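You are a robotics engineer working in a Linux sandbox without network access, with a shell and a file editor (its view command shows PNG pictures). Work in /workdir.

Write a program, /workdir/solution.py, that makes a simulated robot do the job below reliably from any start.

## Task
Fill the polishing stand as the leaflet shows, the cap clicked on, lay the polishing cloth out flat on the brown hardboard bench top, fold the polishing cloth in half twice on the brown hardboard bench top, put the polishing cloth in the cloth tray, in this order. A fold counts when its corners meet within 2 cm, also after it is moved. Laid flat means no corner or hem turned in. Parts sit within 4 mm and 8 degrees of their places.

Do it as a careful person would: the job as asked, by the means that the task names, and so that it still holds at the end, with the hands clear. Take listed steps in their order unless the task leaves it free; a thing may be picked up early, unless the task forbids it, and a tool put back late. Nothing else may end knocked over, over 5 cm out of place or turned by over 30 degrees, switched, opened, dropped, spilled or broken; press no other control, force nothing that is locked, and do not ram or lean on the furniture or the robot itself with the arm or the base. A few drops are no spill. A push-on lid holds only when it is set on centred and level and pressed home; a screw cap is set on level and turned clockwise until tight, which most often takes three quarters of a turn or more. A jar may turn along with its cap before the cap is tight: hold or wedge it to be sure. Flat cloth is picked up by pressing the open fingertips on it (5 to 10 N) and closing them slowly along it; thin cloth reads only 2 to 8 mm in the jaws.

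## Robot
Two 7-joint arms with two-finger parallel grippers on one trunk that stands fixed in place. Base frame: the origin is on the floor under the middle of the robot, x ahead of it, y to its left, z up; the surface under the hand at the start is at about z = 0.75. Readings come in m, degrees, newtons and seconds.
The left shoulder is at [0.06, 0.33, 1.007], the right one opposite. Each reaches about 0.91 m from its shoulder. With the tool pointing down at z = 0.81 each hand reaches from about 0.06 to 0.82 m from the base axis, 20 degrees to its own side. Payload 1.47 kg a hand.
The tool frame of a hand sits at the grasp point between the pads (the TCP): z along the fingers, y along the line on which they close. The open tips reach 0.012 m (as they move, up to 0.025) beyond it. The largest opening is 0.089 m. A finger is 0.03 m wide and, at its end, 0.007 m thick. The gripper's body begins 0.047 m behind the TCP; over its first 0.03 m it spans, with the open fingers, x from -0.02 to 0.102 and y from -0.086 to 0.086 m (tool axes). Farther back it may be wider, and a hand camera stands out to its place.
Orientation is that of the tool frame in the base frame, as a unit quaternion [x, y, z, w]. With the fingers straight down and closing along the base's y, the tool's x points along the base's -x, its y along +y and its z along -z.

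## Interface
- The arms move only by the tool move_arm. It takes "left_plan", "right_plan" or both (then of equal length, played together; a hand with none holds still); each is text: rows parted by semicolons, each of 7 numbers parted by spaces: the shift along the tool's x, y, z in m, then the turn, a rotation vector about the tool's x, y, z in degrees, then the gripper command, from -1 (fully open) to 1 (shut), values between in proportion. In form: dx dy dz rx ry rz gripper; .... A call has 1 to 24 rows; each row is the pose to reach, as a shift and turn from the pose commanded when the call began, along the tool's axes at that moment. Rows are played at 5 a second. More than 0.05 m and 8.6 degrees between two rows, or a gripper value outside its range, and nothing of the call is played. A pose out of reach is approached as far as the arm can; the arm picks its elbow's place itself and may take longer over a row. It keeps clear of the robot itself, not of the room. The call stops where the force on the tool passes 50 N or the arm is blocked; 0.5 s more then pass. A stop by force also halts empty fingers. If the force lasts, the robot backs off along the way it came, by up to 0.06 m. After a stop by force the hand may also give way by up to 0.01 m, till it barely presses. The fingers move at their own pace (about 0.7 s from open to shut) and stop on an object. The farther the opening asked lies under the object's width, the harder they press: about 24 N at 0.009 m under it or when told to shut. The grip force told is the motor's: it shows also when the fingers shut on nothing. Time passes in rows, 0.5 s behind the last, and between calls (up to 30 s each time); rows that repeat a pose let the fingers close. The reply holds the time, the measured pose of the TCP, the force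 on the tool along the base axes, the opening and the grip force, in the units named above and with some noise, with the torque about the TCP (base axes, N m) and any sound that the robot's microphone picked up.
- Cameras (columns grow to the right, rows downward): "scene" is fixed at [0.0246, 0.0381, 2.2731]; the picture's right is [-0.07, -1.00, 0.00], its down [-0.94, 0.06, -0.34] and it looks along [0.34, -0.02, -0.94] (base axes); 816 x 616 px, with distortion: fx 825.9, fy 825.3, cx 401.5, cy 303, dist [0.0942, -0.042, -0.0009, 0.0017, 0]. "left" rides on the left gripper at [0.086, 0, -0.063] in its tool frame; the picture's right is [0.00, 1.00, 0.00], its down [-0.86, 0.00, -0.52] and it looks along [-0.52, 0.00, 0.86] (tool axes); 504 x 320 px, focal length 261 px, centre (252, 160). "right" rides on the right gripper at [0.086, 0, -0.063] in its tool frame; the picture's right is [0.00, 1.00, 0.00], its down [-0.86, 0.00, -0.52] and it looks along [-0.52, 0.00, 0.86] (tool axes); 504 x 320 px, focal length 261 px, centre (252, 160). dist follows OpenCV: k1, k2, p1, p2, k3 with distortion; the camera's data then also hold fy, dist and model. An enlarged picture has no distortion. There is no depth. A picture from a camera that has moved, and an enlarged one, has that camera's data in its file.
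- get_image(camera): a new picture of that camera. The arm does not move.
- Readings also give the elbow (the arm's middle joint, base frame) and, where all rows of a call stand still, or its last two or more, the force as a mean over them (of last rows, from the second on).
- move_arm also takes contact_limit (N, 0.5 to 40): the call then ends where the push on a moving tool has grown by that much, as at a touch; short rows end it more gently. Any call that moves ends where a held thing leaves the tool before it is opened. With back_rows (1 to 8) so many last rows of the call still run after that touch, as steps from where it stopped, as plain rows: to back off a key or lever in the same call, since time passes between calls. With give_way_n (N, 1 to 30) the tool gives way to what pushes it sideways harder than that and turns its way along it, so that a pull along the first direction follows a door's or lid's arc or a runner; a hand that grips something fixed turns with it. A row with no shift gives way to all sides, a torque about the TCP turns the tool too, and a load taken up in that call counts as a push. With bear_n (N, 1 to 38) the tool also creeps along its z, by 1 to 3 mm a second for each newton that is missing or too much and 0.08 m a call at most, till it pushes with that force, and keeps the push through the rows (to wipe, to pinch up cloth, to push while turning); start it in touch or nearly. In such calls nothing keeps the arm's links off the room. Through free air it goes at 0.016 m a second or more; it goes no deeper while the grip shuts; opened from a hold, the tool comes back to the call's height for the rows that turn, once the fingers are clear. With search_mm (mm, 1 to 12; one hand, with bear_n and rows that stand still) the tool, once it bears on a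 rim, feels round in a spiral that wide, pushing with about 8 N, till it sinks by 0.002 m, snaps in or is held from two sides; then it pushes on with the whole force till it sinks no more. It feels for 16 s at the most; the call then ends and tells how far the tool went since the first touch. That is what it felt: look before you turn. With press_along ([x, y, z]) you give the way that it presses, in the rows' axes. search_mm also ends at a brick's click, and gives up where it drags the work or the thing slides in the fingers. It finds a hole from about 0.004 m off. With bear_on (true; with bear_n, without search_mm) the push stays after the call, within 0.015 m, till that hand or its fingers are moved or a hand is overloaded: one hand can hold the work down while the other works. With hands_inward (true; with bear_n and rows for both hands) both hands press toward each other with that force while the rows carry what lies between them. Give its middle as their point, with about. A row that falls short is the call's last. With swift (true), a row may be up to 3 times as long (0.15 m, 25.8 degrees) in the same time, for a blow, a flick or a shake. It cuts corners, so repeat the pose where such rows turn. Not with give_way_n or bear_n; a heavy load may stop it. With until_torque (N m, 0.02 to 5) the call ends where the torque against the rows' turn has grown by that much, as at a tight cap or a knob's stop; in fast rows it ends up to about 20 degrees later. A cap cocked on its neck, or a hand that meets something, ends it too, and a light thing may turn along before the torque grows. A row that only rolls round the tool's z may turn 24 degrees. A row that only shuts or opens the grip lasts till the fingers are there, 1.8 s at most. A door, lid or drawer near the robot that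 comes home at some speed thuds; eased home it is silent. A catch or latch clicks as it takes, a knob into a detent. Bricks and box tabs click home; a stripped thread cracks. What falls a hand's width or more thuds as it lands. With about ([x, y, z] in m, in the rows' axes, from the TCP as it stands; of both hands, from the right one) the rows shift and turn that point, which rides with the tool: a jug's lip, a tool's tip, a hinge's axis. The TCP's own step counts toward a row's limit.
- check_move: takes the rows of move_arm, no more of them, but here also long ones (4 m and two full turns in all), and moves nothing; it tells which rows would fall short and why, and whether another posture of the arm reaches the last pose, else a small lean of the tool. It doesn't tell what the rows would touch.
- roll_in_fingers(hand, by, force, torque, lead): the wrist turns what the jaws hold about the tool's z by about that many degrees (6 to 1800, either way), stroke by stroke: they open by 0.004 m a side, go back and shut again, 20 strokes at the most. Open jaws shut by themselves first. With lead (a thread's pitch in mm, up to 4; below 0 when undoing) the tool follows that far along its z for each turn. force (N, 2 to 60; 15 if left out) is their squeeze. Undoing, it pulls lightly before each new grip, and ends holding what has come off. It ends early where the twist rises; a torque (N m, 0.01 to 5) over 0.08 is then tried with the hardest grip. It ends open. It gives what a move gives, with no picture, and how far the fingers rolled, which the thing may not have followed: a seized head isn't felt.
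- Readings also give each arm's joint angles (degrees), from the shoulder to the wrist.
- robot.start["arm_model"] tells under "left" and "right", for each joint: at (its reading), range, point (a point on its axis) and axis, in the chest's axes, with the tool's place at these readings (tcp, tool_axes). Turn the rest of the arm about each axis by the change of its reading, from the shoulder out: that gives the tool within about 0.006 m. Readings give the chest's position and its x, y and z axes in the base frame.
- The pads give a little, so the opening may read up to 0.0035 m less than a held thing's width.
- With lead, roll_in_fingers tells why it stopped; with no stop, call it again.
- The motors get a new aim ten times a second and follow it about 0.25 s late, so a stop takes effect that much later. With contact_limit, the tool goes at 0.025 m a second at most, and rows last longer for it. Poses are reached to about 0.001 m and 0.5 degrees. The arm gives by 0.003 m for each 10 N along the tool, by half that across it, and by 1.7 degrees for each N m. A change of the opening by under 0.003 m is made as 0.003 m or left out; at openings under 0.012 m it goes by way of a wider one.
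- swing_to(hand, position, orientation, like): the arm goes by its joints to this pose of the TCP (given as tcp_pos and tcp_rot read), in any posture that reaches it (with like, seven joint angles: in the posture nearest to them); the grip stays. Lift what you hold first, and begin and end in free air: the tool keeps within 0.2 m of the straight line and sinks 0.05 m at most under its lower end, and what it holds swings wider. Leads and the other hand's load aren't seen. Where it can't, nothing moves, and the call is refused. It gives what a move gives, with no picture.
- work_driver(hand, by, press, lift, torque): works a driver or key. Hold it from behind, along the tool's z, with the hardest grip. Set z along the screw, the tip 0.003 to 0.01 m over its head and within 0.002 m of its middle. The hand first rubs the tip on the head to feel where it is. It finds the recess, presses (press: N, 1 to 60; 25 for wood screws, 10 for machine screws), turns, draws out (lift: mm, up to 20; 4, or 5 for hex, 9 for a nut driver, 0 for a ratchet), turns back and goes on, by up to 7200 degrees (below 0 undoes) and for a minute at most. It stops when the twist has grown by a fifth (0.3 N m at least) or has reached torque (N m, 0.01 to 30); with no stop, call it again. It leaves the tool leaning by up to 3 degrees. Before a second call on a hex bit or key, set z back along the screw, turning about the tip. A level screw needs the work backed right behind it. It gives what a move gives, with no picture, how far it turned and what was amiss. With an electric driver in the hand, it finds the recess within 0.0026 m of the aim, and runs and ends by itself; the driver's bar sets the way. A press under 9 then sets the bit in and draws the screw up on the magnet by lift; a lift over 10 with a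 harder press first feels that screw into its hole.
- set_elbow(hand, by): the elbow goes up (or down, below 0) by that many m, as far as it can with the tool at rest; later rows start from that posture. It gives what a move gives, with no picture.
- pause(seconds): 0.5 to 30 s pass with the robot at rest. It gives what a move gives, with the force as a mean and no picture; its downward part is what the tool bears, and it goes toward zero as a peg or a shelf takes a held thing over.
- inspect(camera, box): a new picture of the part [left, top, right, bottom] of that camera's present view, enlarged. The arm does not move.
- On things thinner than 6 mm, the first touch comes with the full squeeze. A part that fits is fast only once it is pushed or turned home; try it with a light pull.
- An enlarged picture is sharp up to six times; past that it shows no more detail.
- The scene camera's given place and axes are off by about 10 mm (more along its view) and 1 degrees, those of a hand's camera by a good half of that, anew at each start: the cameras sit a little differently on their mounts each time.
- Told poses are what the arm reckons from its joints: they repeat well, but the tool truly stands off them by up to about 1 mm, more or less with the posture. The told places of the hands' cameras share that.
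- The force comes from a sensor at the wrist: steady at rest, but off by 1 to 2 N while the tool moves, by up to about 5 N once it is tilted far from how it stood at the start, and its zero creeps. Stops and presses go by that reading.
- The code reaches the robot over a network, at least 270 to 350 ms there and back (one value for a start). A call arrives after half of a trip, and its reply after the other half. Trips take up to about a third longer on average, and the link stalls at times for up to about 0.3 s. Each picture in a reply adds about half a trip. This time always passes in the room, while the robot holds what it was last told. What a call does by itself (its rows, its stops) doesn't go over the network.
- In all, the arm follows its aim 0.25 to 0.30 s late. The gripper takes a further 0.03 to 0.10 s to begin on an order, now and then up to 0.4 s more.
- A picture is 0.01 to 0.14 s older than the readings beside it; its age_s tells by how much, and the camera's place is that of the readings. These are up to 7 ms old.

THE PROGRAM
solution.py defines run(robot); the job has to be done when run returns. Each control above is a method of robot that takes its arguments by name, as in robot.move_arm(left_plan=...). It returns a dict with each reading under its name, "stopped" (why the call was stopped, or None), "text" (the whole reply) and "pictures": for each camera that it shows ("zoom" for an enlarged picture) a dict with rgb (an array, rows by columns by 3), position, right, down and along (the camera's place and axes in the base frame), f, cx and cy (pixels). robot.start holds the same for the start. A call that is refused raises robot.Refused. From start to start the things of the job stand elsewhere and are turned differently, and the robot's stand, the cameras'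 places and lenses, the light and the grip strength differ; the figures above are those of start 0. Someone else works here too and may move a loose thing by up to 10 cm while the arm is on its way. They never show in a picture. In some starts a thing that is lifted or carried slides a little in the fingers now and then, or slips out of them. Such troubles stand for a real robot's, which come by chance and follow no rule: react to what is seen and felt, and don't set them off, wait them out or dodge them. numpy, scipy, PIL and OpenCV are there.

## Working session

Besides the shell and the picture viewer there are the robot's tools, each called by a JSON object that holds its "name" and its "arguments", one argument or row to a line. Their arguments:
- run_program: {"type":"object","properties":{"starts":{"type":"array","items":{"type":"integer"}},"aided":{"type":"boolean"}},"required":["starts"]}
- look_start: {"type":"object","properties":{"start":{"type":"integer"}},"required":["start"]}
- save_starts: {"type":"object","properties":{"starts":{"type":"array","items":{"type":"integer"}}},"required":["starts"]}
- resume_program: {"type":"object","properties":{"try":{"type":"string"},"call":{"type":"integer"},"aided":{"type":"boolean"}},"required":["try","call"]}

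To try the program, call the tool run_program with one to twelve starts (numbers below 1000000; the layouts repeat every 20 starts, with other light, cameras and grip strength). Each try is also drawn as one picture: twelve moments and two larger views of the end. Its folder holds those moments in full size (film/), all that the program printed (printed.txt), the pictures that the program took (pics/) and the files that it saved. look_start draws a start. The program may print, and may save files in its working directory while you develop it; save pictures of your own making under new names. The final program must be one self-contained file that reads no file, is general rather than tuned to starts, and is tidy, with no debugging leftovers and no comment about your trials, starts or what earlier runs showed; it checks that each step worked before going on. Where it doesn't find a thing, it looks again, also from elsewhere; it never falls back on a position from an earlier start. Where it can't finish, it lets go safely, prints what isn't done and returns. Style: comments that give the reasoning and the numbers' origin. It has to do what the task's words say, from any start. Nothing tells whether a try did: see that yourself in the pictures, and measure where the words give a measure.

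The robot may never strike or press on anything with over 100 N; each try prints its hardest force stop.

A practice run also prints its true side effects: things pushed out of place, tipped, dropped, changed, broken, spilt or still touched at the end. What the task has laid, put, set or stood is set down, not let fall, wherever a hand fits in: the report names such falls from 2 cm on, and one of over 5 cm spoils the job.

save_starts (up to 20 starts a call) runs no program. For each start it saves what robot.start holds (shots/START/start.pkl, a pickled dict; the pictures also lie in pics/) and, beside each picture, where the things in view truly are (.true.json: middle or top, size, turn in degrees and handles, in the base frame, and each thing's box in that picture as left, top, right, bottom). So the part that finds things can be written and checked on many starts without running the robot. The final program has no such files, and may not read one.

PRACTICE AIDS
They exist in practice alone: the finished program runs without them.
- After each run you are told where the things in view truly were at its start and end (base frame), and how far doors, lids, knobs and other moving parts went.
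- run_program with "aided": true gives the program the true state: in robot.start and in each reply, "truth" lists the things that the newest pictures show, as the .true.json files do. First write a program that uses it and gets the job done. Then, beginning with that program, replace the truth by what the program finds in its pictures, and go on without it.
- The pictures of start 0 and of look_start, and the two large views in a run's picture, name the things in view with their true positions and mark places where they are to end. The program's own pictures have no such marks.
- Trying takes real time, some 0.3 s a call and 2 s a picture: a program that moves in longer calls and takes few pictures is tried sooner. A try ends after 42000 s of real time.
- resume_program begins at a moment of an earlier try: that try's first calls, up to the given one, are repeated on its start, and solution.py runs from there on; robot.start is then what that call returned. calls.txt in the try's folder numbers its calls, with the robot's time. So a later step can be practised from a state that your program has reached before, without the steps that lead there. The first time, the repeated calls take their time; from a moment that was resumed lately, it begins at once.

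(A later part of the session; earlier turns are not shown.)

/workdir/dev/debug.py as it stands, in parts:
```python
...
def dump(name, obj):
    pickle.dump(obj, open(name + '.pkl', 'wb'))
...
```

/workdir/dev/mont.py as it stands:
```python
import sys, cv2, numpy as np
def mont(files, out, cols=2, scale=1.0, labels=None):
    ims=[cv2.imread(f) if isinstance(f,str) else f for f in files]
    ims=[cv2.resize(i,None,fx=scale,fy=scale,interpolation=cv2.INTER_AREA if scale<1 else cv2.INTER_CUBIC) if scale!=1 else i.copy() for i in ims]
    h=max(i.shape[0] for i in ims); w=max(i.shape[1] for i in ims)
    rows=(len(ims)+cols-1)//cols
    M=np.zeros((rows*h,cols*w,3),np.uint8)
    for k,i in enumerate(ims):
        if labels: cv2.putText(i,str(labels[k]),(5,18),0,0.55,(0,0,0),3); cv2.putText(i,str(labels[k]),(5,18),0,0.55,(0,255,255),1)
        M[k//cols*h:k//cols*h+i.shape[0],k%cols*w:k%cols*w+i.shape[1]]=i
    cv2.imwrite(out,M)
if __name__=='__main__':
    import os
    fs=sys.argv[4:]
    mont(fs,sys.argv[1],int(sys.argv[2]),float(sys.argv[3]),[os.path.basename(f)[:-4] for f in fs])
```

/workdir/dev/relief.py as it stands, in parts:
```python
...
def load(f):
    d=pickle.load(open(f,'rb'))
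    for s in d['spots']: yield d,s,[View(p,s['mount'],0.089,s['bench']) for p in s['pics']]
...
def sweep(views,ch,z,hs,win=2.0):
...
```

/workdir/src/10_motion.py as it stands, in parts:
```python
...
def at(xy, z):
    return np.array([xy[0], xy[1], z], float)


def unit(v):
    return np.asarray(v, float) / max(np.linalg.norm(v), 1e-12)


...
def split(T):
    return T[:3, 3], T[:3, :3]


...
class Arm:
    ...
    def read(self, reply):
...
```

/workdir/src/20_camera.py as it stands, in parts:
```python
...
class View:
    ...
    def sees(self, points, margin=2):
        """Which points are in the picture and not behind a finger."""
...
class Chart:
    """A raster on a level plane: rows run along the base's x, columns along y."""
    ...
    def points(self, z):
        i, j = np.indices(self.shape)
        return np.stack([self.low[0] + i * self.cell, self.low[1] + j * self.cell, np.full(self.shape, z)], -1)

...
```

```bash
cd /workdir; cat src/20_camera.py; cat src/60_hands.py
```

```text
# ----------------------------------------------------------------------------
# Pictures
# ----------------------------------------------------------------------------


# The hand camera in the tool frame, from the robot's description: its place,
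# and its right, down and along axes as columns.
CAMERA_PLACE = np.array([0.0865, 0.0, -0.0633])
CAMERA_AXES = np.array([[0.0, -0.856, -0.517], [1.0, 0.0, 0.0], [0.0, -0.517, 0.856]])
PICTURE, FOCAL = np.array([504, 320]), 261


class View:
    """A hand camera's picture.

    `mount` corrects the camera's told pose: a shift in m and a rotation
    vector in radians, both along the camera's own axes. `bench` is the
    bench's colour as this camera showed it before, if known.
    """

    def __init__(self, picture, mount=np.zeros(6), opening=OPEN, bench=None):
        self.rgb = np.ascontiguousarray(picture["rgb"], np.uint8)
        self.f, self.centre = float(picture["f"]), np.array([picture["cx"], picture["cy"]], float)
        self.told_place = np.array(picture["position"], float)
        axes = np.array([picture["right"], picture["down"], picture["along"]], float).T
        self.told_axes = Rotation.from_matrix(axes).as_matrix()
        R = Rotation.from_matrix(self.told_axes @ CAMERA_AXES.T).as_matrix()
        self.tool = frame(self.told_place - R @ CAMERA_PLACE, R)
        self.opening, self.masks = opening, {}
        self.bench = bench_colour(self.rgb, bench)
        self.correct(mount)

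    @cached_property
    def tone(self):
        """Log ratios of red and of blue to green, and log green, each less the bench's.

        Measured against the bench they hardly change with exposure or colour cast.
        """
        rgb = cv2.GaussianBlur(self.rgb.astype(np.float32), (0, 0), 0.7)
        r, g, b = cv2.split(np.log((rgb + 6) / (self.bench + 6)))
        return np.dstack([r - g, b - g, g])

    def mask(self, colour):
        if colour not in self.masks:
            self.masks[colour] = self.classify(colour)
        return self.masks[colour]

    def classify(self, colour):
        """1.0 where the picture has this colour; the bounds lie between the things' measured tones."""
        r, b, g = cv2.split(self.tone)
        yellowness = -(r + b)
        # In full sun red and green clip, and yellow shows only as a lack of blue.
        lit = self.rgb[..., :2].min(axis=2).astype(np.float32)
        pale = (lit > 240) * np.clip((lit - self.rgb[..., 2] - 12) / 30, 0, 1)
        rules = {
            "bench": lambda: (np.hypot(r - 0.03, b + 0.02) < 0.14) & (yellowness < 0.1) & (g > -0.9) & (g < 0.3),
            "brown": lambda: (r > 0.11 - 0.1 * np.minimum(g, 0)) & (b > -0.11 - 0.85 * r),
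            "white": lambda: (r < -0.12) & (b > 0.02) & (b < 0.36) & (yellowness < 0.2) & (g > -0.3),
            "shaded white": lambda: (r < -0.1) & (b > -0.1) & (b < 0.36) & (yellowness < 0.25) & (g > -0.6),
            "green": lambda: (r < -0.52) & (b < 0.08),
            "blue": lambda: (r < -0.5) & (b > 0.22) & (yellowness > 0.03),
            "navy": lambda: (b > 0.33) & (yellowness < 0.03),
            "yellow": lambda: np.maximum((yellowness > 0.33) & (r > np.interp(g, [-0.3, 0], [-0.3, -0.42])), pale),
            "wood": lambda: (yellowness > 0.1) & (yellowness < 0.36) & (b < 0.07),
            "grey": lambda: (r < -0.15) & (b > 0.12) & (np.abs(yellowness) < 0.15) & (g < 0.25),
        }
        return rules[colour]().astype(np.float32)

    @cached_property
    def clear(self):
        """1.0 where the hand's own fingers do not hide the scene."""
        clear = np.ones(self.rgb.shape[:2], np.float32)
        for low, high in finger_boxes(self.opening):
            self.fill(clear, moved(self.tool, box_corners(low, high)), 0.0)
        return cv2.erode(clear, np.ones((5, 5), np.uint8))

    def without(self, things):
        """A copy in which all that these things cover counts as unseen."""
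        view = copy.copy(self)
        view.clear = self.clear.copy()
        for thing in things:
            if np.all((moved(thing.T, thing.shape.points) - self.place) @ self.axes[:, 2] > 0.01):
                view.clear *= 1 - cv2.dilate(thing.shape.silhouette(self, thing.T), np.ones((3, 3), np.uint8))
        return view

    def besides(self, colour):
        """A copy in which all of a colour counts as unseen."""
        view = copy.copy(self)
        view.clear = self.clear * (1 - cv2.dilate(self.mask(colour), np.ones((3, 3), np.uint8)))
        return view

    def fill(self, image, points, value):
        """Paint the convex outline of points in space."""
        pixels = np.clip(self.project(points), -5000, 5000)
        cv2.fillConvexPoly(image, cv2.convexHull(np.round(pixels * 8).astype(np.int32)), value, shift=3)
        return image

    def correct(self, mount):
        self.place = self.told_place + self.told_axes @ mount[:3]
        self.axes = self.told_axes @ Rotation.from_rotvec(mount[3:6]).as_matrix()

    def project(self, points):
        """Pixel indices of points; the told centre counts from the first pixel's corner."""
        local = (np.asarray(points, float) - self.place) @ self.axes
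        return self.f * local[..., :2] / np.maximum(local[..., 2:], 1e-4) + self.centre - 0.5

    def rays(self, pixels):
        flat = (np.asarray(pixels, float) + 0.5 - self.centre) / self.f
        return np.concatenate([flat, np.ones_like(flat[..., :1])], -1) @ self.axes.T

    def on_plane(self, pixels, z):
        rays = self.rays(pixels)
        return self.place + rays * ((z - self.place[2]) / np.minimum(rays[..., 2:], -1e-3))

    def sees(self, points, margin=2):
        """Which points are in the picture and not behind a finger."""
        uv = self.project(points)
        rows, columns = self.rgb.shape[:2]
        inside = ((uv[..., 0] >= margin) & (uv[..., 0] <= columns - 1 - margin)
                  & (uv[..., 1] >= margin) & (uv[..., 1] <= rows - 1 - margin))
        u, v = np.moveaxis(np.where(inside[..., None], uv, 0).round().astype(int), -1, 0)
        return inside & (self.clear[v, u] > 0)

    def sample(self, image, points):
        """Values of `image` where a 2-D array of points appears."""
        uv = self.project(points).astype(np.float32)
        return cv2.remap(image, uv[..., 0], uv[..., 1], cv2.INTER_LINEAR, borderMode=cv2.BORDER_CONSTANT)


class Chart:
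    """A raster on a level plane: rows run along the base's x, columns along y."""

    def __init__(self, low, high, cell):
        self.low, self.cell = np.array(low, float), cell
        self.shape = tuple(np.ceil((np.array(high) - self.low) / cell).astype(int) + 1)

    def points(self, z):
        i, j = np.indices(self.shape)
        return np.stack([self.low[0] + i * self.cell, self.low[1] + j * self.cell, np.full(self.shape, z)], -1)

    def place(self, pixels):
        """Base x, y of OpenCV's (column, row) pairs."""
        return self.low + np.asarray(pixels, float)[..., ::-1] * self.cell

    def pixel(self, xy):
        return ((np.asarray(xy, float)[..., :2] - self.low) / self.cell)[..., ::-1]

    def lookup(self, image, xy):
        index = self.pixel(xy)[..., ::-1]
        return ndimage.map_coordinates(image, np.moveaxis(index, -1, 0), order=1, mode="nearest")


def camera_pose(place, yaw, pitch=CAMERA_LEAN):
    """The tool pose that puts the hand's camera at `place`."""
    R = tool(yaw, pitch)
    return np.asarray(place, float) - R @ CAMERA_PLACE, R


def aimed_pose(target, yaw, pitch, distance):
    """The tool pose from which the hand's camera looks straight at `target`."""
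    return camera_pose(target - distance * tool(yaw, pitch) @ CAMERA_AXES[:, 2], yaw, pitch)


def bench_colour(image, known=None):
    """The bench's colour in a picture: the commonest reddish brown, or the one like `known`."""
    rgb = image[::4, ::4].reshape(-1, 3).astype(np.float32) + 1
    red, blue = np.log(rgb[:, 0] / rgb[:, 1]), np.log(rgb[:, 2] / rgb[:, 1])
    brown = (red > 0.15) & (red < 0.6) & (blue > -0.5) & (blue < 0.0) & (rgb[:, 1] > 45)
    if known is not None:
        # The wood and the cloth are yellower than the bench at any exposure.
        brown &= np.abs(red + blue - math.log(known[0] * known[2] / known[1] ** 2)) < 0.07
    if brown.sum() < 100:
        return np.array([175.0, 125.0, 100.0], np.float32) if known is None else known
    for _ in range(3):
        near = np.hypot(red - np.median(red[brown]), blue - np.median(blue[brown])) < 0.12
        brown = brown & near if (brown & near).any() else brown
    return np.median(rgb[brown], axis=0)


def bench_grain(view, chart, z):
    """The bench's mottling laid out on the chart, and where it is to be trusted."""
    tone = view.tone
    plain = cv2.erode(view.mask("bench"), np.ones((5, 5), np.uint8))
    points = chart.points(z)
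    weight = (view.sample(plain, points) > 0.99).astype(np.float32)
    grey = view.sample(np.ascontiguousarray(tone[..., 2] + 0.3 * (tone[..., 0] + tone[..., 1])), points)

    def smooth(sigma):
        return (cv2.GaussianBlur(grey * weight, (0, 0), sigma)
                / np.maximum(cv2.GaussianBlur(weight, (0, 0), sigma), 1e-3))

    # Shadows move with the arm. Their edges are far stronger than the grain.
    grain = smooth(1.0) - smooth(4.0)
    strong = np.abs(grain) > 5 * np.median(np.abs(grain[weight > 0])) + 0.01 if weight.any() else weight > 0
    weight *= 1 - cv2.dilate(strong.astype(np.uint8), np.ones((7, 7), np.uint8))
    return grain * weight, weight


def grain_matches(views, z, reach):
    """Pixels of pairs of views that show the same spot of the bench."""
    middle = np.mean([v.on_plane(v.centre, z)[:2] for v in views], axis=0)
    chart = Chart(middle - 0.3, middle + 0.3, 0.0015)
    grains = [bench_grain(v, chart, z) for v in views]
    half, matches = 18, []
    grid = range(half + reach, min(chart.shape) - half - reach, 26)
    for a in range(len(views)):
        for b in range(a + 1, len(views)):
            spots = []
            for i in grid:
                for j in grid:
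                    patch = np.s_[i - half:i + half + 1, j - half:j + half + 1]
                    if min(grains[a][1][patch].mean(), grains[b][1][patch].mean()) < 0.8:
                        continue
                    around = grains[b][0][i - half - reach:i + half + reach + 1, j - half - reach:j + half + reach + 1]
                    score = cv2.matchTemplate(around, grains[a][0][patch], cv2.TM_CCOEFF_NORMED)
                    _, best, _, (x, y) = cv2.minMaxLoc(score)
                    if best > 0.5 and 0 < x < 2 * reach and 0 < y < 2 * reach:
                        spots.append([[j, i], [j + x - reach + peak_shift(*score[y, x - 1:x + 2]),
                                               i + y - reach + peak_shift(*score[y - 1:y + 2, x])]])
            if spots:
                xy = chart.place(spots)
                points = np.dstack([xy, np.full(xy.shape[:2], z)])
                matches.append((a, b, views[a].project(points[:, 0]), views[b].project(points[:, 1])))
    return matches


def peak_shift(before, best, after):
    """Where a parabola through three samples peaks, from the middle one."""
    return 0.5 * (before - after) / min(before - 2 * best + after, -1e-9)


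def fit_mount(views, z, doubt=0.01):
    """The camera's error of mounting and the bench's height, from views turned every way.

    With the right figures, all views put a spot of the bench at one place.
    Returns them with the number of matches that agree within a millimetre.
    `doubt` is by how much the given height may be off.
    """
    x, agreed = np.zeros(7), 0
    # The shift and the turn are what the robot's description allows for.
    expected = np.r_[[0.005] * 3, [0.01] * 3, doubt]

    def misfit(x, matches):
        for v in views:
            v.correct(x)
        return np.concatenate([(views[a].on_plane(p, z + x[6]) - views[b].on_plane(q, z + x[6]))[:, :2]
                               for a, b, p, q in matches])

    for reach, scale in ((14, 0.002), (4, 0.0006)):
        matches = grain_matches(views, z + x[6], reach)
        if not matches:
            break
        x = optimize.least_squares(lambda x: np.r_[misfit(x, matches).ravel() / scale, x / expected],
                                   x, loss="cauchy", x_scale=expected).x
        agreed = int((np.linalg.norm(misfit(x, matches), axis=1) < 0.001).sum())
    return x[:6], z + x[6], agreed


def polyline(corners, spacing, closed=True):
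    """Points along straight edges, clear of the corners, and their directions."""
    corners = np.asarray(corners, float)
    points, tangents = [], []
    for a, b in zip(corners, np.roll(corners, -1, axis=0) if closed else corners[1:]):
        count = max(1, round(np.linalg.norm(b - a) / spacing))
        points.append(a + np.outer((np.arange(count) + 0.5) / count, b - a))
        tangents.append(np.tile(unit(b - a), (count, 1)))
    return np.concatenate(points), np.concatenate(tangents)


def circle(xy, radius, z, count=24):
    angle = np.arange(count) * 2 * np.pi / count
    return np.c_[xy[0] + radius * np.cos(angle), xy[1] + radius * np.sin(angle), np.full(count, z)]


def rectangle(xy, half_x, half_y, z):
    return np.array([[xy[0] + a * half_x, xy[1] + b * half_y, z] for a, b in ((-1, -1), (1, -1), (1, 1), (-1, 1))])


def join(edges):
    return tuple(np.concatenate(column) for column in zip(*edges))


def find_edges(view, points, tangents, reach):
    """The strongest step of colour within `reach` m across each point of a model's edge.

    Returns where it lies, the direction across it, and its strength.
    """
    pixels = view.project(points)
    along = view.project(points + 1e-4 * tangents) - pixels
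    across = along[:, ::-1] * [1, -1] / np.maximum(np.linalg.norm(along, axis=1, keepdims=True), 1e-9)
    span = max(2.0, reach * view.f / np.median((points - view.place) @ view.axes[:, 2]))
    steps = np.arange(-math.ceil(2 * span) - 3, math.ceil(2 * span) + 4) / 2
    uv = (pixels[:, None] + steps[None, :, None] * across[:, None]).astype(np.float32)
    image = cv2.GaussianBlur(view.rgb.astype(np.float32), (0, 0), 0.7)
    profile = cv2.remap(image, uv[..., 0], uv[..., 1], cv2.INTER_LINEAR, borderMode=cv2.BORDER_REPLICATE)
    slope, steps = np.linalg.norm(profile[:, 4:] - profile[:, :-4], axis=2), steps[2:-2]
    peak = (slope[:, 1:-1] >= slope[:, :-2]) & (slope[:, 1:-1] > slope[:, 2:])
    merit = peak * np.sqrt(slope[:, 1:-1]) * np.exp(-0.5 * (steps[1:-1] / span) ** 2)
    row, k = np.arange(len(points)), merit.argmax(axis=1) + 1
    before, best, after = slope[row, k - 1], slope[row, k], slope[row, k + 1]
    offset = steps[k] + 0.25 * (before - after) / np.minimum(before - 2 * best + after, -1e-6)
    strength = np.where(peak[row, k - 1], best, 0.0)
    return pixels + np.where(strength > 0, offset, 0.0)[:, None] * across, across, strength
# ----------------------------------------------------------------------------
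# Two hands on the cloth
# ----------------------------------------------------------------------------

PRESS = 7.0             # N on the open fingertips for a pinch: the middle of what the task advises
SLIDE = 3.0             # N on shut fingertips to slide the cloth: it clings to them far more than to the bench
ONE_LAYER = 0.0012      # a pinch of one layer reads 2 to 3 mm, an empty one 0
TWO_LAYERS = 0.0042     # and one of two layers 5 to 7 mm
CROSSING = 0.14         # fingertips over the bench on the way: above the capped bottle
POISED = 0.075          # and before they go down: above a heap of cloth

# A hem is pinched from its edge: the outer finger comes down on the bench just beyond it and pushes it
# against the inner one, which pins the cloth. All layers then stand up between them as one low ridge.
HEM_OPENING = 0.05
BEYOND_HEM = 0.003
HEM_INSET = 0.01        # from the corner to the finger's middle; a corner that sticks out would be creased
RIDGE = 0.042           # the length of cloth that such a ridge takes up
PITCHES = (0, 3, -3, 7, -7, 12, -12, 18, -18)
# A hem that has been turned over is let go on the move: way, height over the cloth and opening. The
# trailing finger stays while the grip opens, then pushes the ridge over and strokes it flat.
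LEAVE = [(0.015, 0.006, 0.03), (0.035, 0.004, None), (0.07, 0.0025, None)]


class Stance:
    """Both hands' places as figures that can be blended without the hands crossing.

    middle: between the fingertips; height: their lowest edge's over the bench;
    angle: the turn of the line from right to left, 0 when they are side by side;
    half: half their distance; yaws, pitches and rolls: of the left and the right tool, the yaws not wrapped.
    """

    def __init__(self, middle, height, angle, half, yaws, pitches=(0.0, 0.0), rolls=(0.0, 0.0)):
        self.middle, self.height, self.angle, self.half = np.array(middle, float), height, angle, half
        self.yaws, self.pitches, self.rolls = np.array([yaws, pitches, rolls], float)

    @classmethod
    def on(cls, left, right, *turns):
        return cls((left + right) / 2, 0.0, wrap(heading(left - right) - 90), np.linalg.norm(left - right) / 2,
                   *turns or [(0.0, 0.0)])

    def but(self, **changes):
        return Stance(**{**vars(self), **changes})

    def toward(self, other, share):
        return Stance(**{name: value + share * (vars(other)[name] - value) for name, value in vars(self).items()})

    @property
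    def spots(self):
        return [self.middle + side * self.half * direction(self.angle + 90) for side in (1, -1)]


def blended(stances, count=4):
    return [a.toward(b, (k + 1) / count) for a, b in zip(stances, stances[1:]) for k in range(count)]


class Hands:
    """The moves that all work on the cloth is made of."""

    def __init__(self, rig, bench, obstacles):
        self.rig, self.bench, self.z = rig, bench, bench.z
        self.arms = rig.arms
        self.obstacles = obstacles

    def poses(self, stance, opening=0.0):
        heights = self.z + stance.height + FINGER_HALF * np.abs(np.sin(np.radians(stance.pitches)))
        return {arm: arm.leaning(at(xy, z), tool(*turns), opening) for arm, xy, z, *turns in
                zip(self.arms, stance.spots, heights, stance.yaws, stance.pitches, stance.rolls)}

    def room(self, p, R, opening):
        return clearance(hand_boxes(opening), p, R, self.obstacles)

    def pitches_for(self, arm, xy, yaw, opening):
        """The pitches with which a hand can press both fingertips on a spot, the least first.

        Only pitch keeps the two tips level, so no other lean will do for a pinch. The fingers
        need room all the way to shut, or they might take the tray's wall between them.
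        """
        across = direction(yaw + 90) * (opening / 2 + 0.007)
        if abs(yaw - arm.azimuth(xy)) > 150 or self.bench.margin([xy + across, xy - across]) < 0.004:
            return
        for pitch in PITCHES:
            R = tool(yaw, pitch)
            p = at(xy, self.z) - tip_reach(opening) * R[:, 2]
            poses = [(p, opening), (p + 0.03 * UP, opening), (p + 0.01 * UP, opening / 2), (p + 0.01 * UP, 0.0)]
            if all(self.room(place, R, width) > 0.006 for place, width in poses) and arm.bends(p, R):
                yield pitch

    def hem_grips(self, hems, inwards, layers, choices):
        """Stances that pinch at two places, with their costs; `inwards` point from each hem into the cloth.

        Each hand has its camera toward either end of the hem. Its outer finger
        is lower by the thickness of the layers that the inner one stands on.
        """
        angle, hands = Stance.on(*hems).angle, []
        for arm, hem, other, inward in zip(self.arms, hems, hems[::-1], inwards):
            xy, grips = hem + inward * (HEM_OPENING / 2 - BEYOND_HEM), []
            for yaw in angle + wrap(heading(inward) - angle, 180) + np.array([90, -90]):
                # The camera stands out by 0.105 m and the other hand's wrist by 0.055 m.
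                if 0.06 < direction(yaw) @ (other - hem) <= math.dist(hem, other) < 0.15:
                    continue
                roll = math.degrees(layers * THICKNESS / (HEM_OPENING + 0.007)) * np.sign(inward @ direction(yaw + 90))
                grips += [(abs(pitch) / 15 + abs(yaw - arm.azimuth(xy)) / 300, xy, yaw, pitch, roll)
                          for pitch in itertools.islice(self.pitches_for(arm, xy, yaw, HEM_OPENING), choices)]
            hands.append(grips)
        for left, right in itertools.product(*hands):
            costs, spots, *turns = zip(left, right)
            yield sum(costs), Stance.on(*spots, *turns)

    def allows(self, stances, opening=0.0):
        """Whether the hands can take these stances, clear of each other and of all that stands about."""
        if any(abs(yaw - arm.azimuth(xy)) > 152 for stance in stances
               for arm, xy, yaw in zip(self.arms, stance.spots, stance.yaws)):
            return False
        for stance in stances:
            poses = self.poses(stance, opening)
            left, right = [arm.spheres(p, R, opening) for arm, (p, R) in poses.items()]
            if left is None or right is None or any(self.room(p, R, opening) < 0.004 for p, R in poses.values()):
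                return False
            if (spatial.distance.cdist(left[:, :3], right[:, :3]) - left[:, 3:] - right[:, 3]).min() < 0.012:
                return False
        return True

    def approach(self, grip):
        """The way from side by side to just over a grip; the hands turn before they close in."""
        wide = grip.but(height=CROSSING, half=max(grip.half, 0.13))
        return blended([Stance(grip.middle, 0.25, 0.0, 0.15, (0, 0)), wide], 3) + [
            grip.but(height=CROSSING - 0.02), grip.but(height=POISED)]

    def can_take(self, grip, opening=0.0):
        return self.allows([grip] + self.approach(grip)[::-1], opening)

    def glide(self, stances, step=0.03, opening=None):
        ways = [self.poses(stance, opening or 0.0) for stance in stances]
        return self.rig.follow({arm: [(*poses[arm], opening) for poses in ways] for arm in self.arms}, step, onward=True)

    def shift(self, moves, step=0.015, **options):
        """Move {arm: [(shift, opening), ...]} from where the hands are, without turning."""
        return self.rig.follow({arm: [(arm.p + shift, None, opening) for shift, opening in way]
                                for arm, way in moves.items()}, step, onward=True, **options)

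    def land(self, spots, force):
        """Bring the fingertips down on {arm: xy} and let them bear; False if they meet something hard first."""
        moves = {}
        for arm, xy in spots.items():
            sink = lowest(finger_boxes(arm.width), arm.p, arm.R) - self.z - 0.012
            # The last 0.01 m go along the fingers.
            moves[arm] = [(at(xy - arm.tip[:2] + 0.01 * arm.R[:2, 2] / arm.R[2, 2], -sink), None)]
        stop = self.shift(moves, 0.01)
        if stop or any(np.linalg.norm(arm.force) > 12 for arm in spots):
            log("   no landing", stop, *[arm.force for arm in spots])  #D
            return False
        self.rig.stay(spots, 6, onward=True, bear_n=force)
        return True

    def slide(self, stances, step=0.014):
        """Move bearing fingertips through stances; where a hand leans, its lowest edge keeps its height."""
        fingers, ways = finger_boxes(0.0), [self.poses(stance) for stance in stances]
        paths = {}
        for arm in self.arms:
            level = lowest(fingers, arm.p, arm.R)
            paths[arm] = [(at(p, level - lowest(fingers, at(p, 0), R)), R, None) for p, R in (way[arm] for way in ways)]
        return self.rig.follow(paths, step, onward=True, bear_n=SLIDE)

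    def pinch(self, spots, inwards):
        """Press the open fingertips on {arm: xy} and close them slowly, the one toward `inwards` staying where it is."""
        if self.land(spots, PRESS):
            log("   landed", *["%s h %.1f F %.0f" % (a.name[0], 1000 * (a.tip[2] - self.z), a.force[2]) for a in spots])  #D
            self.rig.follow({arm: [(arm.p + at(inwards[arm], 0) * (arm.grip - opening) / 2, None, opening)
                                   for opening in [*np.linspace(arm.grip, 0, 8)[1:], 0, 0]] for arm in spots},
                            onward=True, bear_n=PRESS)
            log("   pinch", *["%s w %.1f" % (a.name[0], a.width * 1000) for a in spots])  #D

    def take(self, spots, inwards, shifts, least=(ONE_LAYER, ONE_LAYER)):
        """Pinch with both hands; one that holds too little tries again, shifted inward. Returns those that fail."""
        failed = self.arms
        for shift in shifts:
            if shift:
                self.shift({arm: [(0.002 * UP, 0.02), (0.03 * UP, HEM_OPENING)] for arm in failed})
            self.pinch({arm: spots[arm] + shift * inwards[arm] for arm in failed}, inwards)
            failed = [arm for arm, width in zip(self.arms, least) if arm.grip > 0 or arm.width < width]
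            if not failed:
                break
        return failed

    def hold(self):
        return all(arm.width > ONE_LAYER for arm in self.arms)

    def leave(self, arms, toward, layers):
        """Let go of a hem that lies turned over, the top one of so many layers."""
        moves, opening = {}, LEAVE[0][2]
        for arm in arms:
            level = lowest(finger_boxes(opening), arm.p, arm.R) - self.z - layers * THICKNESS
            most = next((far for far in np.arange(LEAVE[-1][0], 0, -0.005)
                         if self.room(arm.p + at(far * toward, -level), arm.R, opening) > 0.004
                         and arm.posture(arm.p + at(far * toward, 0.04), arm.R) is not None), 0.0)
            moves[arm] = [(at(min(far, most) * toward, height - level), opening) for far, height, opening in LEAVE]
        self.shift(moves, 0.01)
        self.withdraw(arms)

    def withdraw(self, arms, opening=None):
        """Open, if asked to, and draw the fingers out upward."""
        if opening is not None and any(arm.grip < opening - 0.003 for arm in arms):
            self.shift({arm: [(0.003 * UP, (arm.grip + opening) / 2)] + [(0.004 * UP, opening)] * 2 for arm in arms})
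        paths = {}
        for arm in arms:
            back = arm.p - 0.03 * arm.R[:, 2]
            paths[arm] = [(back, None, None), (arm.drawn_in(back + 0.05 * UP, arm.R), None, None)]
        self.rig.follow(paths, 0.02, onward=True)

    def retreat(self, grip, opening):
        """Give up a grip and go back by the way in, on which the hands are known to miss each other."""
        self.withdraw(self.arms, opening)
        self.glide(self.approach(grip)[-2::-1], 0.04, opening)

    def stretch(self, most):
        """Draw the hands apart until the cloth between them is taut; returns half their distance."""
        left, right = self.arms
        apart = unit(at(left.p - right.p, 0))
        for _ in range(4):
            gap, pull = np.linalg.norm(left.tip - right.tip), (right.force - left.force) @ apart / 2
            # The wrists' force readings are good to about a newton.
            if gap > most - 0.002 or pull > 1.25:
                break
            self.shift({left: [(apart * (most - gap) / 2, None)], right: [(apart * (gap - most) / 2, None)]},
                       0.004, contact_limit=1.5)
        gap, pull = np.linalg.norm(left.tip - right.tip), (right.force - left.force) @ apart / 2
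        log("   taut at %.0f pull %.1f w %.1f %.1f" % (1000 * gap, pull, 1000 * left.width, 1000 * right.width))  #D
        # Each newton of pull has stretched cloth and arms by about a millimetre.
        return (gap - 0.001 * max(pull, 0)) / 2
```

```bash
cd /workdir; grep -n "def \|^class \|^[A-Z_, ]* = " src/10_motion.py; cat exp/lib3.py exp/w2.py exp/lib4.py; cat dev/load.py; ls runs/103_start*/rel_* | sed 's/.*_//' | sort | uniq -c
```

```text
16:OPEN = 0.089            # largest opening of a gripper, m
17:FINGER_HALF = 0.015     # half a finger's width
18:ROW_STEP = 0.048        # just under the 0.05 m that a row may travel
19:ROW_TURN = 8.3          # just under the 8.6 degrees that a row may turn
20:MAX_ROWS = 24
21:CAMERA_LEAN = 31.1      # a hand camera looks this many degrees off the fingers
22:STRAIGHT = 40           # with the elbow bent by fewer degrees the arm is as good as straight
23:SWING_HEIGHT = 0.98     # a swing may sink by 0.05 m and still passes over all that stands on the bench
24:SHORT = "an arm fell short"
25:X, Y = np.eye(2)
26:UP = np.array([0.0, 0.0, 1.0])
29:class Trouble(Exception):
33:def tip_reach(opening):
42:def finger_boxes(opening):
58:def hand_boxes(opening):
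67:def clearance(boxes, p, R, points):
77:def lowest(boxes, p, R):
82:def box_corners(low, high):
86:def wrap(angle, period=360.0):
91:def heading(v):
95:def direction(angle):
99:def left_of(v):
103:def spun(v, angle):
107:def at(xy, z):
111:def unit(v):
115:def turn(axis, degrees):
119:def tool(yaw, pitch=0.0, roll=0.0):
130:def frame(p, R=None):
131:    T = np.eye(4)
138:def split(T):
142:def moved(T, points):
146:def rotvec(matrix):
150:class Arm:
153:    def __init__(self, name, model, chest):
163:    def read(self, reply):
175:    def pose(self):
179:    def tip(self):
182:    def azimuth(self, xy):
185:    def twist(self, p, R):
189:    def reaches(self, p, R):
192:    def drawn_in(self, p, R):
199:    def bends(self, p, R):
204:    def leaning(self, tip, R, opening=0.0, most=60):
215:    def spheres(self, p, R, opening):
230:    def passes(self, p, R, points):
237:    def route(self, p, R, spacing=0.09, least=1):
255:    def forward(self, joints):
263:            R = R @ step
267:    def posture(self, p, R):
280:            J = np.vstack([np.cross(axes, place - points).T, 0.3 * axes.T])[:, free]
286:class Rig:
289:    def __init__(self, robot):
299:    def note(self, reply):
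306:    def other(self, arm):
309:    def play(self, plans, **options):
339:    def rows(self, paths, step):
359:    def follow(self, paths, step=0.04, onward=False, **options):
374:    def stay(self, arms, rows, **options):
377:    def go(self, arm, p=None, R=None, width=None, step=0.04, **options):
380:    def travel(self, goals, height=0.0, step=0.04):
405:    def set_grip(self, arm, width, rows=1, **options):
409:    def swing(self, arm, p, R):
422:    def unwind(self, arm):
429:    def park(self, arm):
435:    def views_from(self, arm, poses, height):
442:    def pause(self, seconds=0.5):
445:    def look(self, arm):
452:    def zoom(self, arm, point):
def clear_parts(rig,kit):
    """experiment only: move the parts near the cloth to the far left"""
    L=rig.left; z=kit.z; s=kit.stand.T[:2,3]; b=s+[0.065,-0.335]; filler=Filler(kit)
    P=sorted([t for t in kit.loose if t.T[1,3]-b[1]<0.27],key=lambda t:-t.shape.height)
    for t in P:
        g=filler.plain_grasp(t) if kit.stands(t) else filler.righting_grasp(t)
        if g is None: continue
        p,R=split(t.T@g.pose); opening=g.opening
        free=[b+[x,y] for y in np.arange(0.58,0.3,-0.02) for x in np.arange(-0.1,-0.31,-0.02)]
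        free=[q for q in free if min(np.linalg.norm(q-o.T[:2,3]) for o in kit.loose)>0.075 and np.linalg.norm(kit.stand.cloud[:,:2]-q,axis=1).min()>0.06 and np.linalg.norm(q-L.shoulder)>0.27]
        q=free[0] if free else b+[0.15,0.6]
        rig.travel({L:(p+0.06*UP,R,opening)},z+0.15,0.048); rig.go(L,p,step=0.01); rig.set_grip(L,0)
        d=at(q-t.T[:2,3],0); R2=R if L.reaches(p+d,R) else tool(0)
        rig.travel({L:(p+d+0.04*UP,R2,None)},z+0.17,0.048); rig.go(L,p+d+0.002*UP,step=0.008); rig.set_grip(L,t.shape.width+0.012)
        rig.go(L,at(L.p,z+0.16),step=0.03); t.T=frame(d)@t.T
    log('cleared',len(P),rig.reply['clock'])
class Watch:
    n=0; tag='heap'; C=None; open=0
def true_cloth():
    c=[t for q in REC[-2:] for t in q['truth'] if t['name']=='polishing cloth']
    return c[0] if c else None
def watch(s,o):
    REC[-1]['tag']=Watch.tag; REC[-1]['site']=s.site; REC[-1]['z']=s.z; Watch.n+=1; c=true_cloth()
    ch=Chart(o.middle-0.23,o.middle+0.23,0.001); v=o.views[-1]; pts=ch.points(s.z+0.002)
    im=v.sample(v.rgb,pts)[...,::-1].copy()
    cv2.polylines(im,[ch.pixel(o.points).round().astype(np.int32)],True,(255,0,0),1)
    F=lambda a:' '.join('%.0f'%(1000*x) for x in a)
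    if o.share>0.05:
        for k in o.corners: cv2.circle(im,tuple(ch.pixel(k.xy).astype(int).tolist()),7,(0,0,255),2 if k.flaw<1.6 else 1)
        log('LOOK',Watch.tag,'t=%.0f n=%d r=%.0f'%(s.rig.reply['clock'],s.rig.robot.n,(time.time()-T0)/60),'area %.3f'%(o.area/SIDE**2),'sides',F(o.sides),'diag',F(o.diagonals),'box',F(o.axes(X)[2:]),'wav',F([o.waviness]),'whole',o.whole,'flat',o.is_flat(0.007),'flaws',*['%.1f'%k.flaw for k in o.corners if k.flaw<3])
    if c:
        C=np.array(c['own_corners']); Watch.C=C; D=lambda i,j:np.linalg.norm(C[i]-C[j]); Watch.open=c['lies_open']
        for q in C: cv2.circle(im,tuple(ch.pixel(q).astype(int).tolist()),3,(0,160,0),-1)
        log('  TRUE open',c['lies_open'],'top %.0f'%(1000*c['top_z']-750),'sides',F([D(i,(i+1)%4) for i in range(4)]),'diag',F([D(0,2),D(1,3)]),'at',((C-at(o.middle,0.75))*1000).round().astype(int).tolist())
    cv2.imwrite('top_%02d_%s.png'%(Watch.n,Watch.tag),im[::-1,::-1]); dump('rec',REC); Watch.tag='again'
    return o
T0=time.time()
_look=Workplace.look; _lat=Workplace.look_at_tray
Workplace.look=lambda s,*a:watch(s,_look(s,*a))
def watched_tray(s):
    o=_lat(s)
    if Watch.tag=='stow': watch(s,o); log('  beyond tray %.1f'%(1000*s.beyond_tray(o.points).max()))
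    return o
Workplace.look_at_tray=watched_tray
def tagged(cls,name):
    f=getattr(cls,name)
    def g(s,*a,**k):
        Watch.tag=name; return f(s,*a,**k)
    setattr(cls,name,g)
for _c,_n in((Spreader,'spread'),(Spreader,'gather'),(Spreader,'pull'),(Spreader,'brush'),(Workplace,'swivel'),(Folder,'drape'),(Folder,'carry'),(Stower,'stow')): tagged(_c,_n)
SHOTS=[]
def snap(rig,arm,tag):
    im=rig.robot.inspect(camera=arm.name,box=[152,160,352,315])['pictures']['zoom']['rgb']
    cv2.imwrite('z_%02d_%02d_%s.png'%(Watch.n,len(SHOTS),tag),cv2.resize(np.ascontiguousarray(im[...,::-1]),(360,279),interpolation=cv2.INTER_AREA)); SHOTS.append(tag)
def cloth_only(rig):
    rig.swing(rig.right,np.array([0.35,-0.35,1.10]),tool(0,0))
    bench=Bench(); kit=Kit(rig,bench); kit.begin(); clear_parts(rig,kit)
    c=Workplace(rig,bench,kit.stand,np.concatenate([kit.stand.cloud,moved(kit.stand.T@frame(at(RING,0.02)),BOTTLE.cloud),bench.leaflet]))
    c.begin(); return c
class Late(Exception): pass
class Limit: minutes=55
_play=Rig.play
def timed_play(s,*a,**k):
    if time.time()-T0>60*Limit.minutes and not Limit.busy: raise Late()
    return _play(s,*a,**k)
Limit.busy=False
Rig.play=timed_play
def true_parts(tag):
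    seen={}
    for q in REC[-10:]:
        for t in q['truth']:
            if any(w in t['name'] for w in('bar','wheel','alloy','cap')): seen[t['name'],tuple(t['centre'])]=t
    log('  TRUTH',tag,[(t['name'][-5:],t['centre'],t.get('tilt')) for t in seen.values() if t.get('tilt',0)>3 or t['foot_top_z'][0]<0.756])
def sabotage(kind,share):
    low=Filler.low_way; left=[1]
    def low_way(s,thing,hold,p,R):
        keep=Filler.skirting
        if left and kind in thing.shape.name: Filler.skirting=lambda s,w,p:w
        rows=low(s,thing,hold,p,R); Filler.skirting=keep
        if left and kind in thing.shape.name:
            left.pop(); k=max(2,int(share*len(rows))); log('  SABOTAGE',thing.shape.name,k,len(rows),rows[k-1][0])
            rows=rows[:k]+[(a,b,thing.shape.width+0.012) for a,b,_ in rows[k:k+3]]
        return rows
    Filler.low_way=low_way
def busy(cls,name):
    f=getattr(cls,name)
    def g(s,*a,**k):
        Limit.busy=True
        try: return f(s,*a,**k)
        finally: Limit.busy=False
    setattr(cls,name,g)
for _c,_n in((Spreader,'spread'),(Spreader,'gather'),(Workplace,'swivel'),(Folder,'drape'),(Folder,'carry'),(Stower,'stow')): busy(_c,_n)
def hems(c,o,tag):
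    """enlarged views of the folded cloth from both cameras, with the truth"""
    rig=c.rig; out=[]
    for a in rig.arms:
        v=o.views[rig.arms.index(a)]; uv=v.project([at(p,c.z) for p in o.box]); lo,hi=uv.min(0)-8,uv.max(0)+8
        pic=rig.robot.inspect(camera=a.name,box=[int(max(0,lo[0])),int(max(0,lo[1])),int(min(503,hi[0])),int(min(319,hi[1]))])['pictures']['zoom']
        out.append(dict(pic=pic,mount=a.mount,bench=a.bench))
    dump('hem_%02d_%s'%(Watch.n,tag),dict(views=out,z=c.z,C=Watch.C,box=o.box,points=o.points))
_watch=watch
def watch(s,o):
    tag=Watch.tag; _watch(s,o)
    if Watch.C is not None and tag in('fold','swivel','stow'):
        D=np.sort(spatial.distance.pdist(Watch.C))*1000
        log('  GAPS',tag,'half',o.is_folded(1),'quarter',o.is_folded(2),D.round())
        if tag!='stow' and o.share<0.62: hems(s,o,tag)
    return o
def run(robot):
    import traceback
    n=start_no(robot); job=Job(record(robot)); rig=job.rig; kits=[]
    _b=Kit.begin
    def begin(s): kits.append(s); _b(s)
    Kit.begin=begin
    _s=Kit.survey
    def survey(s,turned):
        log('SURVEY t=%.0f'%rig.reply['clock']); _s(s,turned); true_parts('survey'); dump('rec',REC)
    Kit.survey=survey
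    if n in SAB: sabotage(*SAB[n])
    try:
        try:
            job.fill_stand(); log('FILLED t=%.0f r=%.0f'%(rig.reply['clock'],(time.time()-T0)/60))
        except Exception:
            log(traceback.format_exc()); Limit.minutes=70
            rig.set_grip(rig.left,min(OPEN,rig.left.width+0.02)); rig.go(rig.left,at(rig.left.p,0.95),step=0.02); clear_parts(rig,kits[0])
        dump('rec',REC); Limit.minutes=LIMIT
        job.do_cloth(kits[0]); log('DONE')
    except Exception:
        log(traceback.format_exc())
    Limit.minutes=999; job.clear_hands()
    log('end',job.done,rig.reply['clock'],'cpu %.0f real %.0f'%(time.process_time(),(time.time()-T0)/60)); dump('rec',REC)
LIMIT=75
SAB={}
def resumed(robot,key):
    """experiment only: the cloth's worker as it was in an earlier try"""
    resume_start(robot)
    if 'chest position' not in robot.start: robot.start['chest position']=[0,0,1.007]
    s=pickle.load(open('/workdir/dev/state/%s.pkl'%key,'rb')); robot=record(robot); rig=Rig(robot)
    for a in rig.arms: a.mount=s['mount'][a.name]; a.bench=s['col'][a.name]; a.grip=a.width
    bench=Bench(); vars(bench).update(s['bench']); stand=Thing(STAND,s['stand'])
    c=Workplace(rig,bench,stand,np.concatenate([stand.cloud,moved(stand.T@frame(at(RING,0.02)),BOTTLE.cloud),bench.leaflet]))
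    global find_fixture
    keep=find_fixture; find_fixture=lambda *a:(s['tray'],1.0); c.find_tray([]); find_fixture=keep; c.site=s['site']
    return c
def zoom(rig,arm,point,tag,size=0.05):
    """enlarged picture round a place, and the true corners"""
    place=arm.p+arm.R@CAMERA_PLACE; q=(np.asarray(point)-place)@(arm.R@CAMERA_AXES); u,v=261*q[:2]/q[2]+[252,160]; h=max(30,261*size/q[2])
    u,v=np.clip(u,h,503-h),np.clip(v,min(h,159),319-min(h,159))
    r=rig.robot.inspect(camera=arm.name,box=[int(u-h),max(0,int(v-0.75*h)),int(u+h),min(319,int(v+0.75*h))])
    cv2.imwrite('z_%02d_%s.png'%(len(SHOTS),tag),cv2.resize(np.ascontiguousarray(r['pictures']['zoom']['rgb'][...,::-1]),(440,330),interpolation=cv2.INTER_AREA)); SHOTS.append(tag)
    t=truth(r,'polishing cloth')
    if t: log('   T',tag,((np.array(t[0]['own_corners'])-[0,0,0.75])*1000).round().astype(int).tolist(),'top',t[0]['top_z'])
def corners_now(rig,tag,arm=None):
    r=rig.robot.inspect(camera='scene',box=[250,100,560,400]) if arm is None else rig.robot.get_image(camera=arm.name)
    t=truth(r,'polishing cloth')
    if t: log('   T',tag,((np.array(t[0]['own_corners'])-[0,0,0.75])*1000).round().astype(int).tolist(),'top',t[0]['top_z'])
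    return np.array(t[0]['own_corners']) if t else None
import glob,pickle,time,sys,os
sys.path.insert(0,'/workdir/dev')
from mont import mont
for f in sorted(glob.glob('/workdir/src/*.py')): exec(compile(open(f).read(),f,'exec'))
np.set_printoptions(precision=4,suppress=True,linewidth=200)
def things(rec):
    T={}
    for q in rec:
        for t in q['truth']: T[(t['name'],tuple(t.get('centre',t.get('top'))))]=t
    return list(T.values())
     41 flat.pkl
     32 half.pkl
     38 rucked.pkl
     50 stack.pkl
     14 tray.pkl
```

```bash
cd /workdir; sed -n 286,458p src/10_motion.py; cat > dev/relc.py <<'E'
"""cache of height maps for all kept triples"""
exec(open('/workdir/dev/relief.py').read().split("if __name__")[0])
out=[]; t0=time.time()
for f in sorted(glob.glob('/workdir/runs/103_start*/rel_*.pkl')):
    for d,s,views in load(f):
        m=s['xy']+0.01*unit(d['middle']-s['xy']); z=d['z']; ch=Chart(m-0.035,m+0.035,0.0005); hs=np.arange(-0.004,0.04,0.001)
        S,Yl=sweep(views,ch,z,hs); seen=np.array([[v.sees(at(s['xy'],z+h)) for h in (0,0.02)] for v in views])
        out.append(dict(f=f,xy=s['xy'],arm=s['arm'],low=ch.low,S=S.astype(np.float16),Yl=Yl>0.5,z=z,C=d['C'],middle=d['middle'],box=d['box'],points=d['points'],seen=seen))
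pickle.dump(out,open('/tmp/relc.pkl','wb')); print(len(out),time.time()-t0)
E
python3 dev/relc.py
```

```text
class Rig:
    """The robot, with moves given as poses in the base frame."""

    def __init__(self, robot):
        self.robot = robot
        start = robot.start
        chest = np.array(start["chest position"], float)
        self.left = Arm("left", start["arm_model"]["left"], chest)
        self.right = Arm("right", start["arm_model"]["right"], chest)
        self.arms = (self.left, self.right)
        self.snapped = False               # whether something has been heard to snap home
        self.note(start)

    def note(self, reply):
        self.reply = reply
        self.snapped |= "snap" in str(reply.get("heard"))
        for arm in self.arms:
            arm.read(reply)
        return reply

    def other(self, arm):
        return self.right if arm is self.left else self.left

    def play(self, plans, **options):
        """Play {arm: [(place, axes, opening), ...]} row by row.

        Returns why it stopped, if it did, and the number of rows behind it.
        """
        count = len(next(iter(plans.values())))
        for first in range(0, count, MAX_ROWS):
            texts, done = {}, min(first + MAX_ROWS, count)
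            for arm, rows in plans.items():
                texts[arm.name + "_plan"] = "; ".join(
                    " ".join("%.5f" % x for x in (*arm.R.T @ (p - arm.p), *rotvec(arm.R.T @ R), 1 - 2 * opening / OPEN))
                    for p, R, opening in rows[first:done])
            try:
                stop = self.note(self.robot.move_arm(**texts, **options))["stopped"]
            except self.robot.Refused:
                return SHORT, first
            # A hand that bears on something finds its own height.
            astray = max(np.linalg.norm((rows[done - 1][0] - arm.p)[:2 if "bear_n" in options else 3])
                         for arm, rows in plans.items())
            if not stop and astray > 0.012:
                log("   SHORT %.3f" % astray, [l for l in self.reply["text"].split("\n") if "row" in l])  #D
                stop = SHORT
            row = re.search(r"row (\d+)", self.reply["text"]) if stop else None
            done = min(first + int(row.group(1)), done) if row else done
            for arm, rows in plans.items():
                arm.grip = rows[done - 1][2]
            if stop:
                return stop, done
        return None, count

    def rows(self, paths, step):
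        """Cut {arm: [(place, axes, opening), ...]} into rows, the arms in step; None keeps what went before."""
        last = {arm: (arm.p, arm.R, arm.grip) for arm in paths}
        plans = {arm: [] for arm in paths}
        for k in range(max(len(path) for path in paths.values())):
            goal, rows = {}, 1
            for arm, path in paths.items():
                point = path[k] if k < len(path) else (None, None, None)
                goal[arm] = [old if new is None else new for old, new in zip(last[arm], point)]
                rows = max(rows, math.ceil(np.linalg.norm(goal[arm][0] - last[arm][0]) / min(step, ROW_STEP) - 1e-6),
                           math.ceil(np.linalg.norm(rotvec(last[arm][1].T @ goal[arm][1])) / (ROW_TURN - 1)))
            for arm in paths:
                (p0, R0, w0), (p1, R1, w1) = last[arm], goal[arm]
                swing = Rotation.from_matrix(R0.T @ R1).as_rotvec()
                for s in np.arange(1, rows + 1) / rows:
                    plans[arm].append((p0 + s * (p1 - p0), R0 @ Rotation.from_rotvec(s * swing).as_matrix(),
                                       w0 + s * (w1 - w0)))
                last[arm] = goal[arm]
        return plans

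    def follow(self, paths, step=0.04, onward=False, **options):
        """Move along paths; returns why that ended early, if it did.

        `step` is the length of a row, so five times it is the speed. An arm that
        has fallen behind is sent on from where it is. Cloth that settles in the
        fingers stops the robot as if it had lost its load; `onward` goes on after that too.
        """
        for _ in range(5):
            plans = self.rows(paths, step)
            stop, done = self.play(plans, **options)
            if not (stop == SHORT or onward and "left the tool" in (stop or "")):
                break
            paths = {arm: rows[min(done, len(rows) - 1):] for arm, rows in plans.items()}
        return stop

    def stay(self, arms, rows, **options):
        return self.follow({arm: [(None, None, None)] * rows for arm in arms}, **options)

    def go(self, arm, p=None, R=None, width=None, step=0.04, **options):
        return self.follow({arm: [(p, R, width)]}, step, **options)

    def travel(self, goals, height=0.0, step=0.04):
        """Rise to `height` if lower, cross over and come down to {arm: (place, axes, opening)}.

        Returns what went amiss, if anything.
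        """
        count = max(len(arm.route(p, R)) for arm, (p, R, _) in goals.items())
        paths = {}
        for arm, (p, R, width) in goals.items():
            top = max(height, min(arm.p[2], p[2]))
            paths[arm] = [(arm.drawn_in(at(place, max(place[2], top)), axes), axes, width if k else None)
                          for k, (place, axes) in enumerate([(arm.p, arm.R)] + arm.route(p, R, least=count))]
            paths[arm].append((p, None, None))
        stop = self.follow(paths, step)
        for arm, (p, R, _) in goals.items():
            # Rows can wind the first joint up to its end at 175 degrees; only a swing undoes that.
            if stop == SHORT and abs(arm.joints[0]) > 170:
                log("   wound up", arm.name, arm.joints)  #D
                self.go(arm, arm.drawn_in(at(arm.p, max(arm.p[2], SWING_HEIGHT)), arm.R))
                if self.swing(arm, arm.drawn_in(at(p, max(p[2], SWING_HEIGHT)), R), R):
                    stop = None
        # Where an arm lags or has been loaded, a second, short move takes up the rest.
        if not stop and any(np.linalg.norm(arm.p - goal[0]) > 0.002 for arm, goal in goals.items()):
            stop = self.follow({arm: [goal] for arm, goal in goals.items()}, step)
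        return stop

    def set_grip(self, arm, width, rows=1, **options):
        widths = np.linspace(arm.grip, width, rows + 1)[1:]
        return self.follow({arm: [(None, None, w) for w in widths]}, **options)

    def swing(self, arm, p, R):
        """Go by the joints into the plain elbow-up posture; False if the robot refuses."""
        like = arm.posture(p, R)
        if like is None:
            return False
        try:
            self.note(self.robot.swing_to(hand=arm.name, position=[float(x) for x in p],
                                          orientation=[float(x) for x in Rotation.from_matrix(R).as_quat()],
                                          like=[float(x) for x in like]))
        except self.robot.Refused:
            return False
        return True

    def unwind(self, arm):
        """Rows let the elbow wander; once it is far round, swing back to the plain posture up high."""
        if abs(arm.joints[2]) > 75 or abs(arm.joints[4]) > 120:
            xy = arm.shoulder + [0.36, 0.0]
            self.travel({arm: (at(xy, 1.08), arm.R, None)}, 1.08)
            self.swing(arm, at(xy, 1.09), tool(0))

    def park(self, arm):
        """Hold a hand high up before its shoulder, out of the other's way."""
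        p = at(arm.shoulder * [1, 1.35] + [0.32, 0.0], 1.08)
        if self.travel({arm: (p, tool(0), OPEN)}, p[2], ROW_STEP):
            self.swing(arm, p, tool(0))

    def views_from(self, arm, poses, height):
        views = []
        for p, R in poses:
            self.travel({arm: (p, R, OPEN)}, height, ROW_STEP)
            views.append(self.look(arm))
        return views

    def pause(self, seconds=0.5):
        self.note(self.robot.pause(seconds=seconds))

    def look(self, arm):
        picture = self.robot.get_image(camera=arm.name)["pictures"][arm.name]
        view = View(picture, arm.mount, arm.width, arm.bench)
        if arm.bench is None:
            arm.bench = view.bench
        return view

    def zoom(self, arm, point):
        """A view of a place, enlarged five times."""
        local = (point - arm.p - arm.R @ CAMERA_PLACE) @ arm.R @ CAMERA_AXES
        half = PICTURE // 10
        middle = np.clip(FOCAL * local[:2] / local[2] + PICTURE / 2, half, PICTURE - half).astype(int)
        reply = self.robot.inspect(camera=arm.name, box=[int(x) for x in (*middle - half, *middle + half)])
        return View(reply["pictures"]["zoom"], arm.mount, arm.width, arm.bench)
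330 61.95085859298706
```

```bash
cd /workdir; cat > dev/rela.py <<'E'
exec(open('/workdir/dev/load.py').read())
D=pickle.load(open('/tmp/relc.pkl','rb')); hs=np.arange(-0.004,0.04,0.001)
def maps(d,thr=0.3):
    S=d['S'].astype(np.float32)*d['Yl']; H=hs[S.argmax(0)]; conf=S.max(0); ch=Chart(d['low'],d['low']+0.07,0.0005); P=ch.points(0)[:H.shape[0],:H.shape[1],:2]
    return H,conf,P
def peak(d,thr,rad,size):
    H,conf,P=maps(d); ok=(conf>thr)&(np.linalg.norm(P-d['xy'],axis=2)<rad)
    Hm=ndimage.grey_opening(np.where(ok,H,-0.005),size=(size,size))
    k=np.unravel_index(Hm.argmax(),Hm.shape); return Hm[k],P[k]
if __name__=='__main__':
  for kinds in (('flat','rucked'),('stack','tray'),('half',)):
    E=[d for d in D if any(k in d['f'] for k in kinds)]; T=[]
    for d in E:
        near=[q for q in d['C'] if np.linalg.norm(q[:2]-d['xy'])<0.06]; T.append(max([q[2] for q in near],default=np.nan)-d['z'])
    T=np.array(T)*1000; print(kinds,len(E),'unseen',sum(not d['seen'].all() for d in E))
    for thr,rad,size in itertools.product((0.25,0.35,0.45),(0.025,0.035),(3,5,7)):
        p=np.array([peak(d,thr,rad,size)[0] for d in E])*1000; ok=np.isfinite(T)
        print(thr,rad,size,'corr %.2f'%np.corrcoef(p[ok],T[ok])[0,1],'med err %.1f'%np.median((p-T)[ok]),'mad %.1f'%np.median(np.abs(p-T-np.median((p-T)[ok]))[ok]),'big',(np.abs(p-T-np.median((p-T)[ok]))[ok]>6).sum())
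E
python3 dev/rela.py
```

```text
('flat', 'rucked') 202 unseen 25Traceback (most recent call last):
  File "/workdir/dev/rela.py", line 17, in <module>
    p=np.array([peak(d,thr,rad,size)[0] for d in E])*1000; ok=np.isfinite(T)
                ~~~~^^^^^^^^^^^^^^^^
  File "/workdir/dev/rela.py", line 7, in peak
    H,conf,P=maps(d); ok=(conf>thr)&(np.linalg.norm(P-d['xy'],axis=2)<rad)
                         ~~~~~~~~~~^^~~~~~~~~~~~~~~~~~~~~~~~~~~~~~~~~~~~~~
ValueError: operands could not be broadcast together with shapes (142,141) (141,141) 
```

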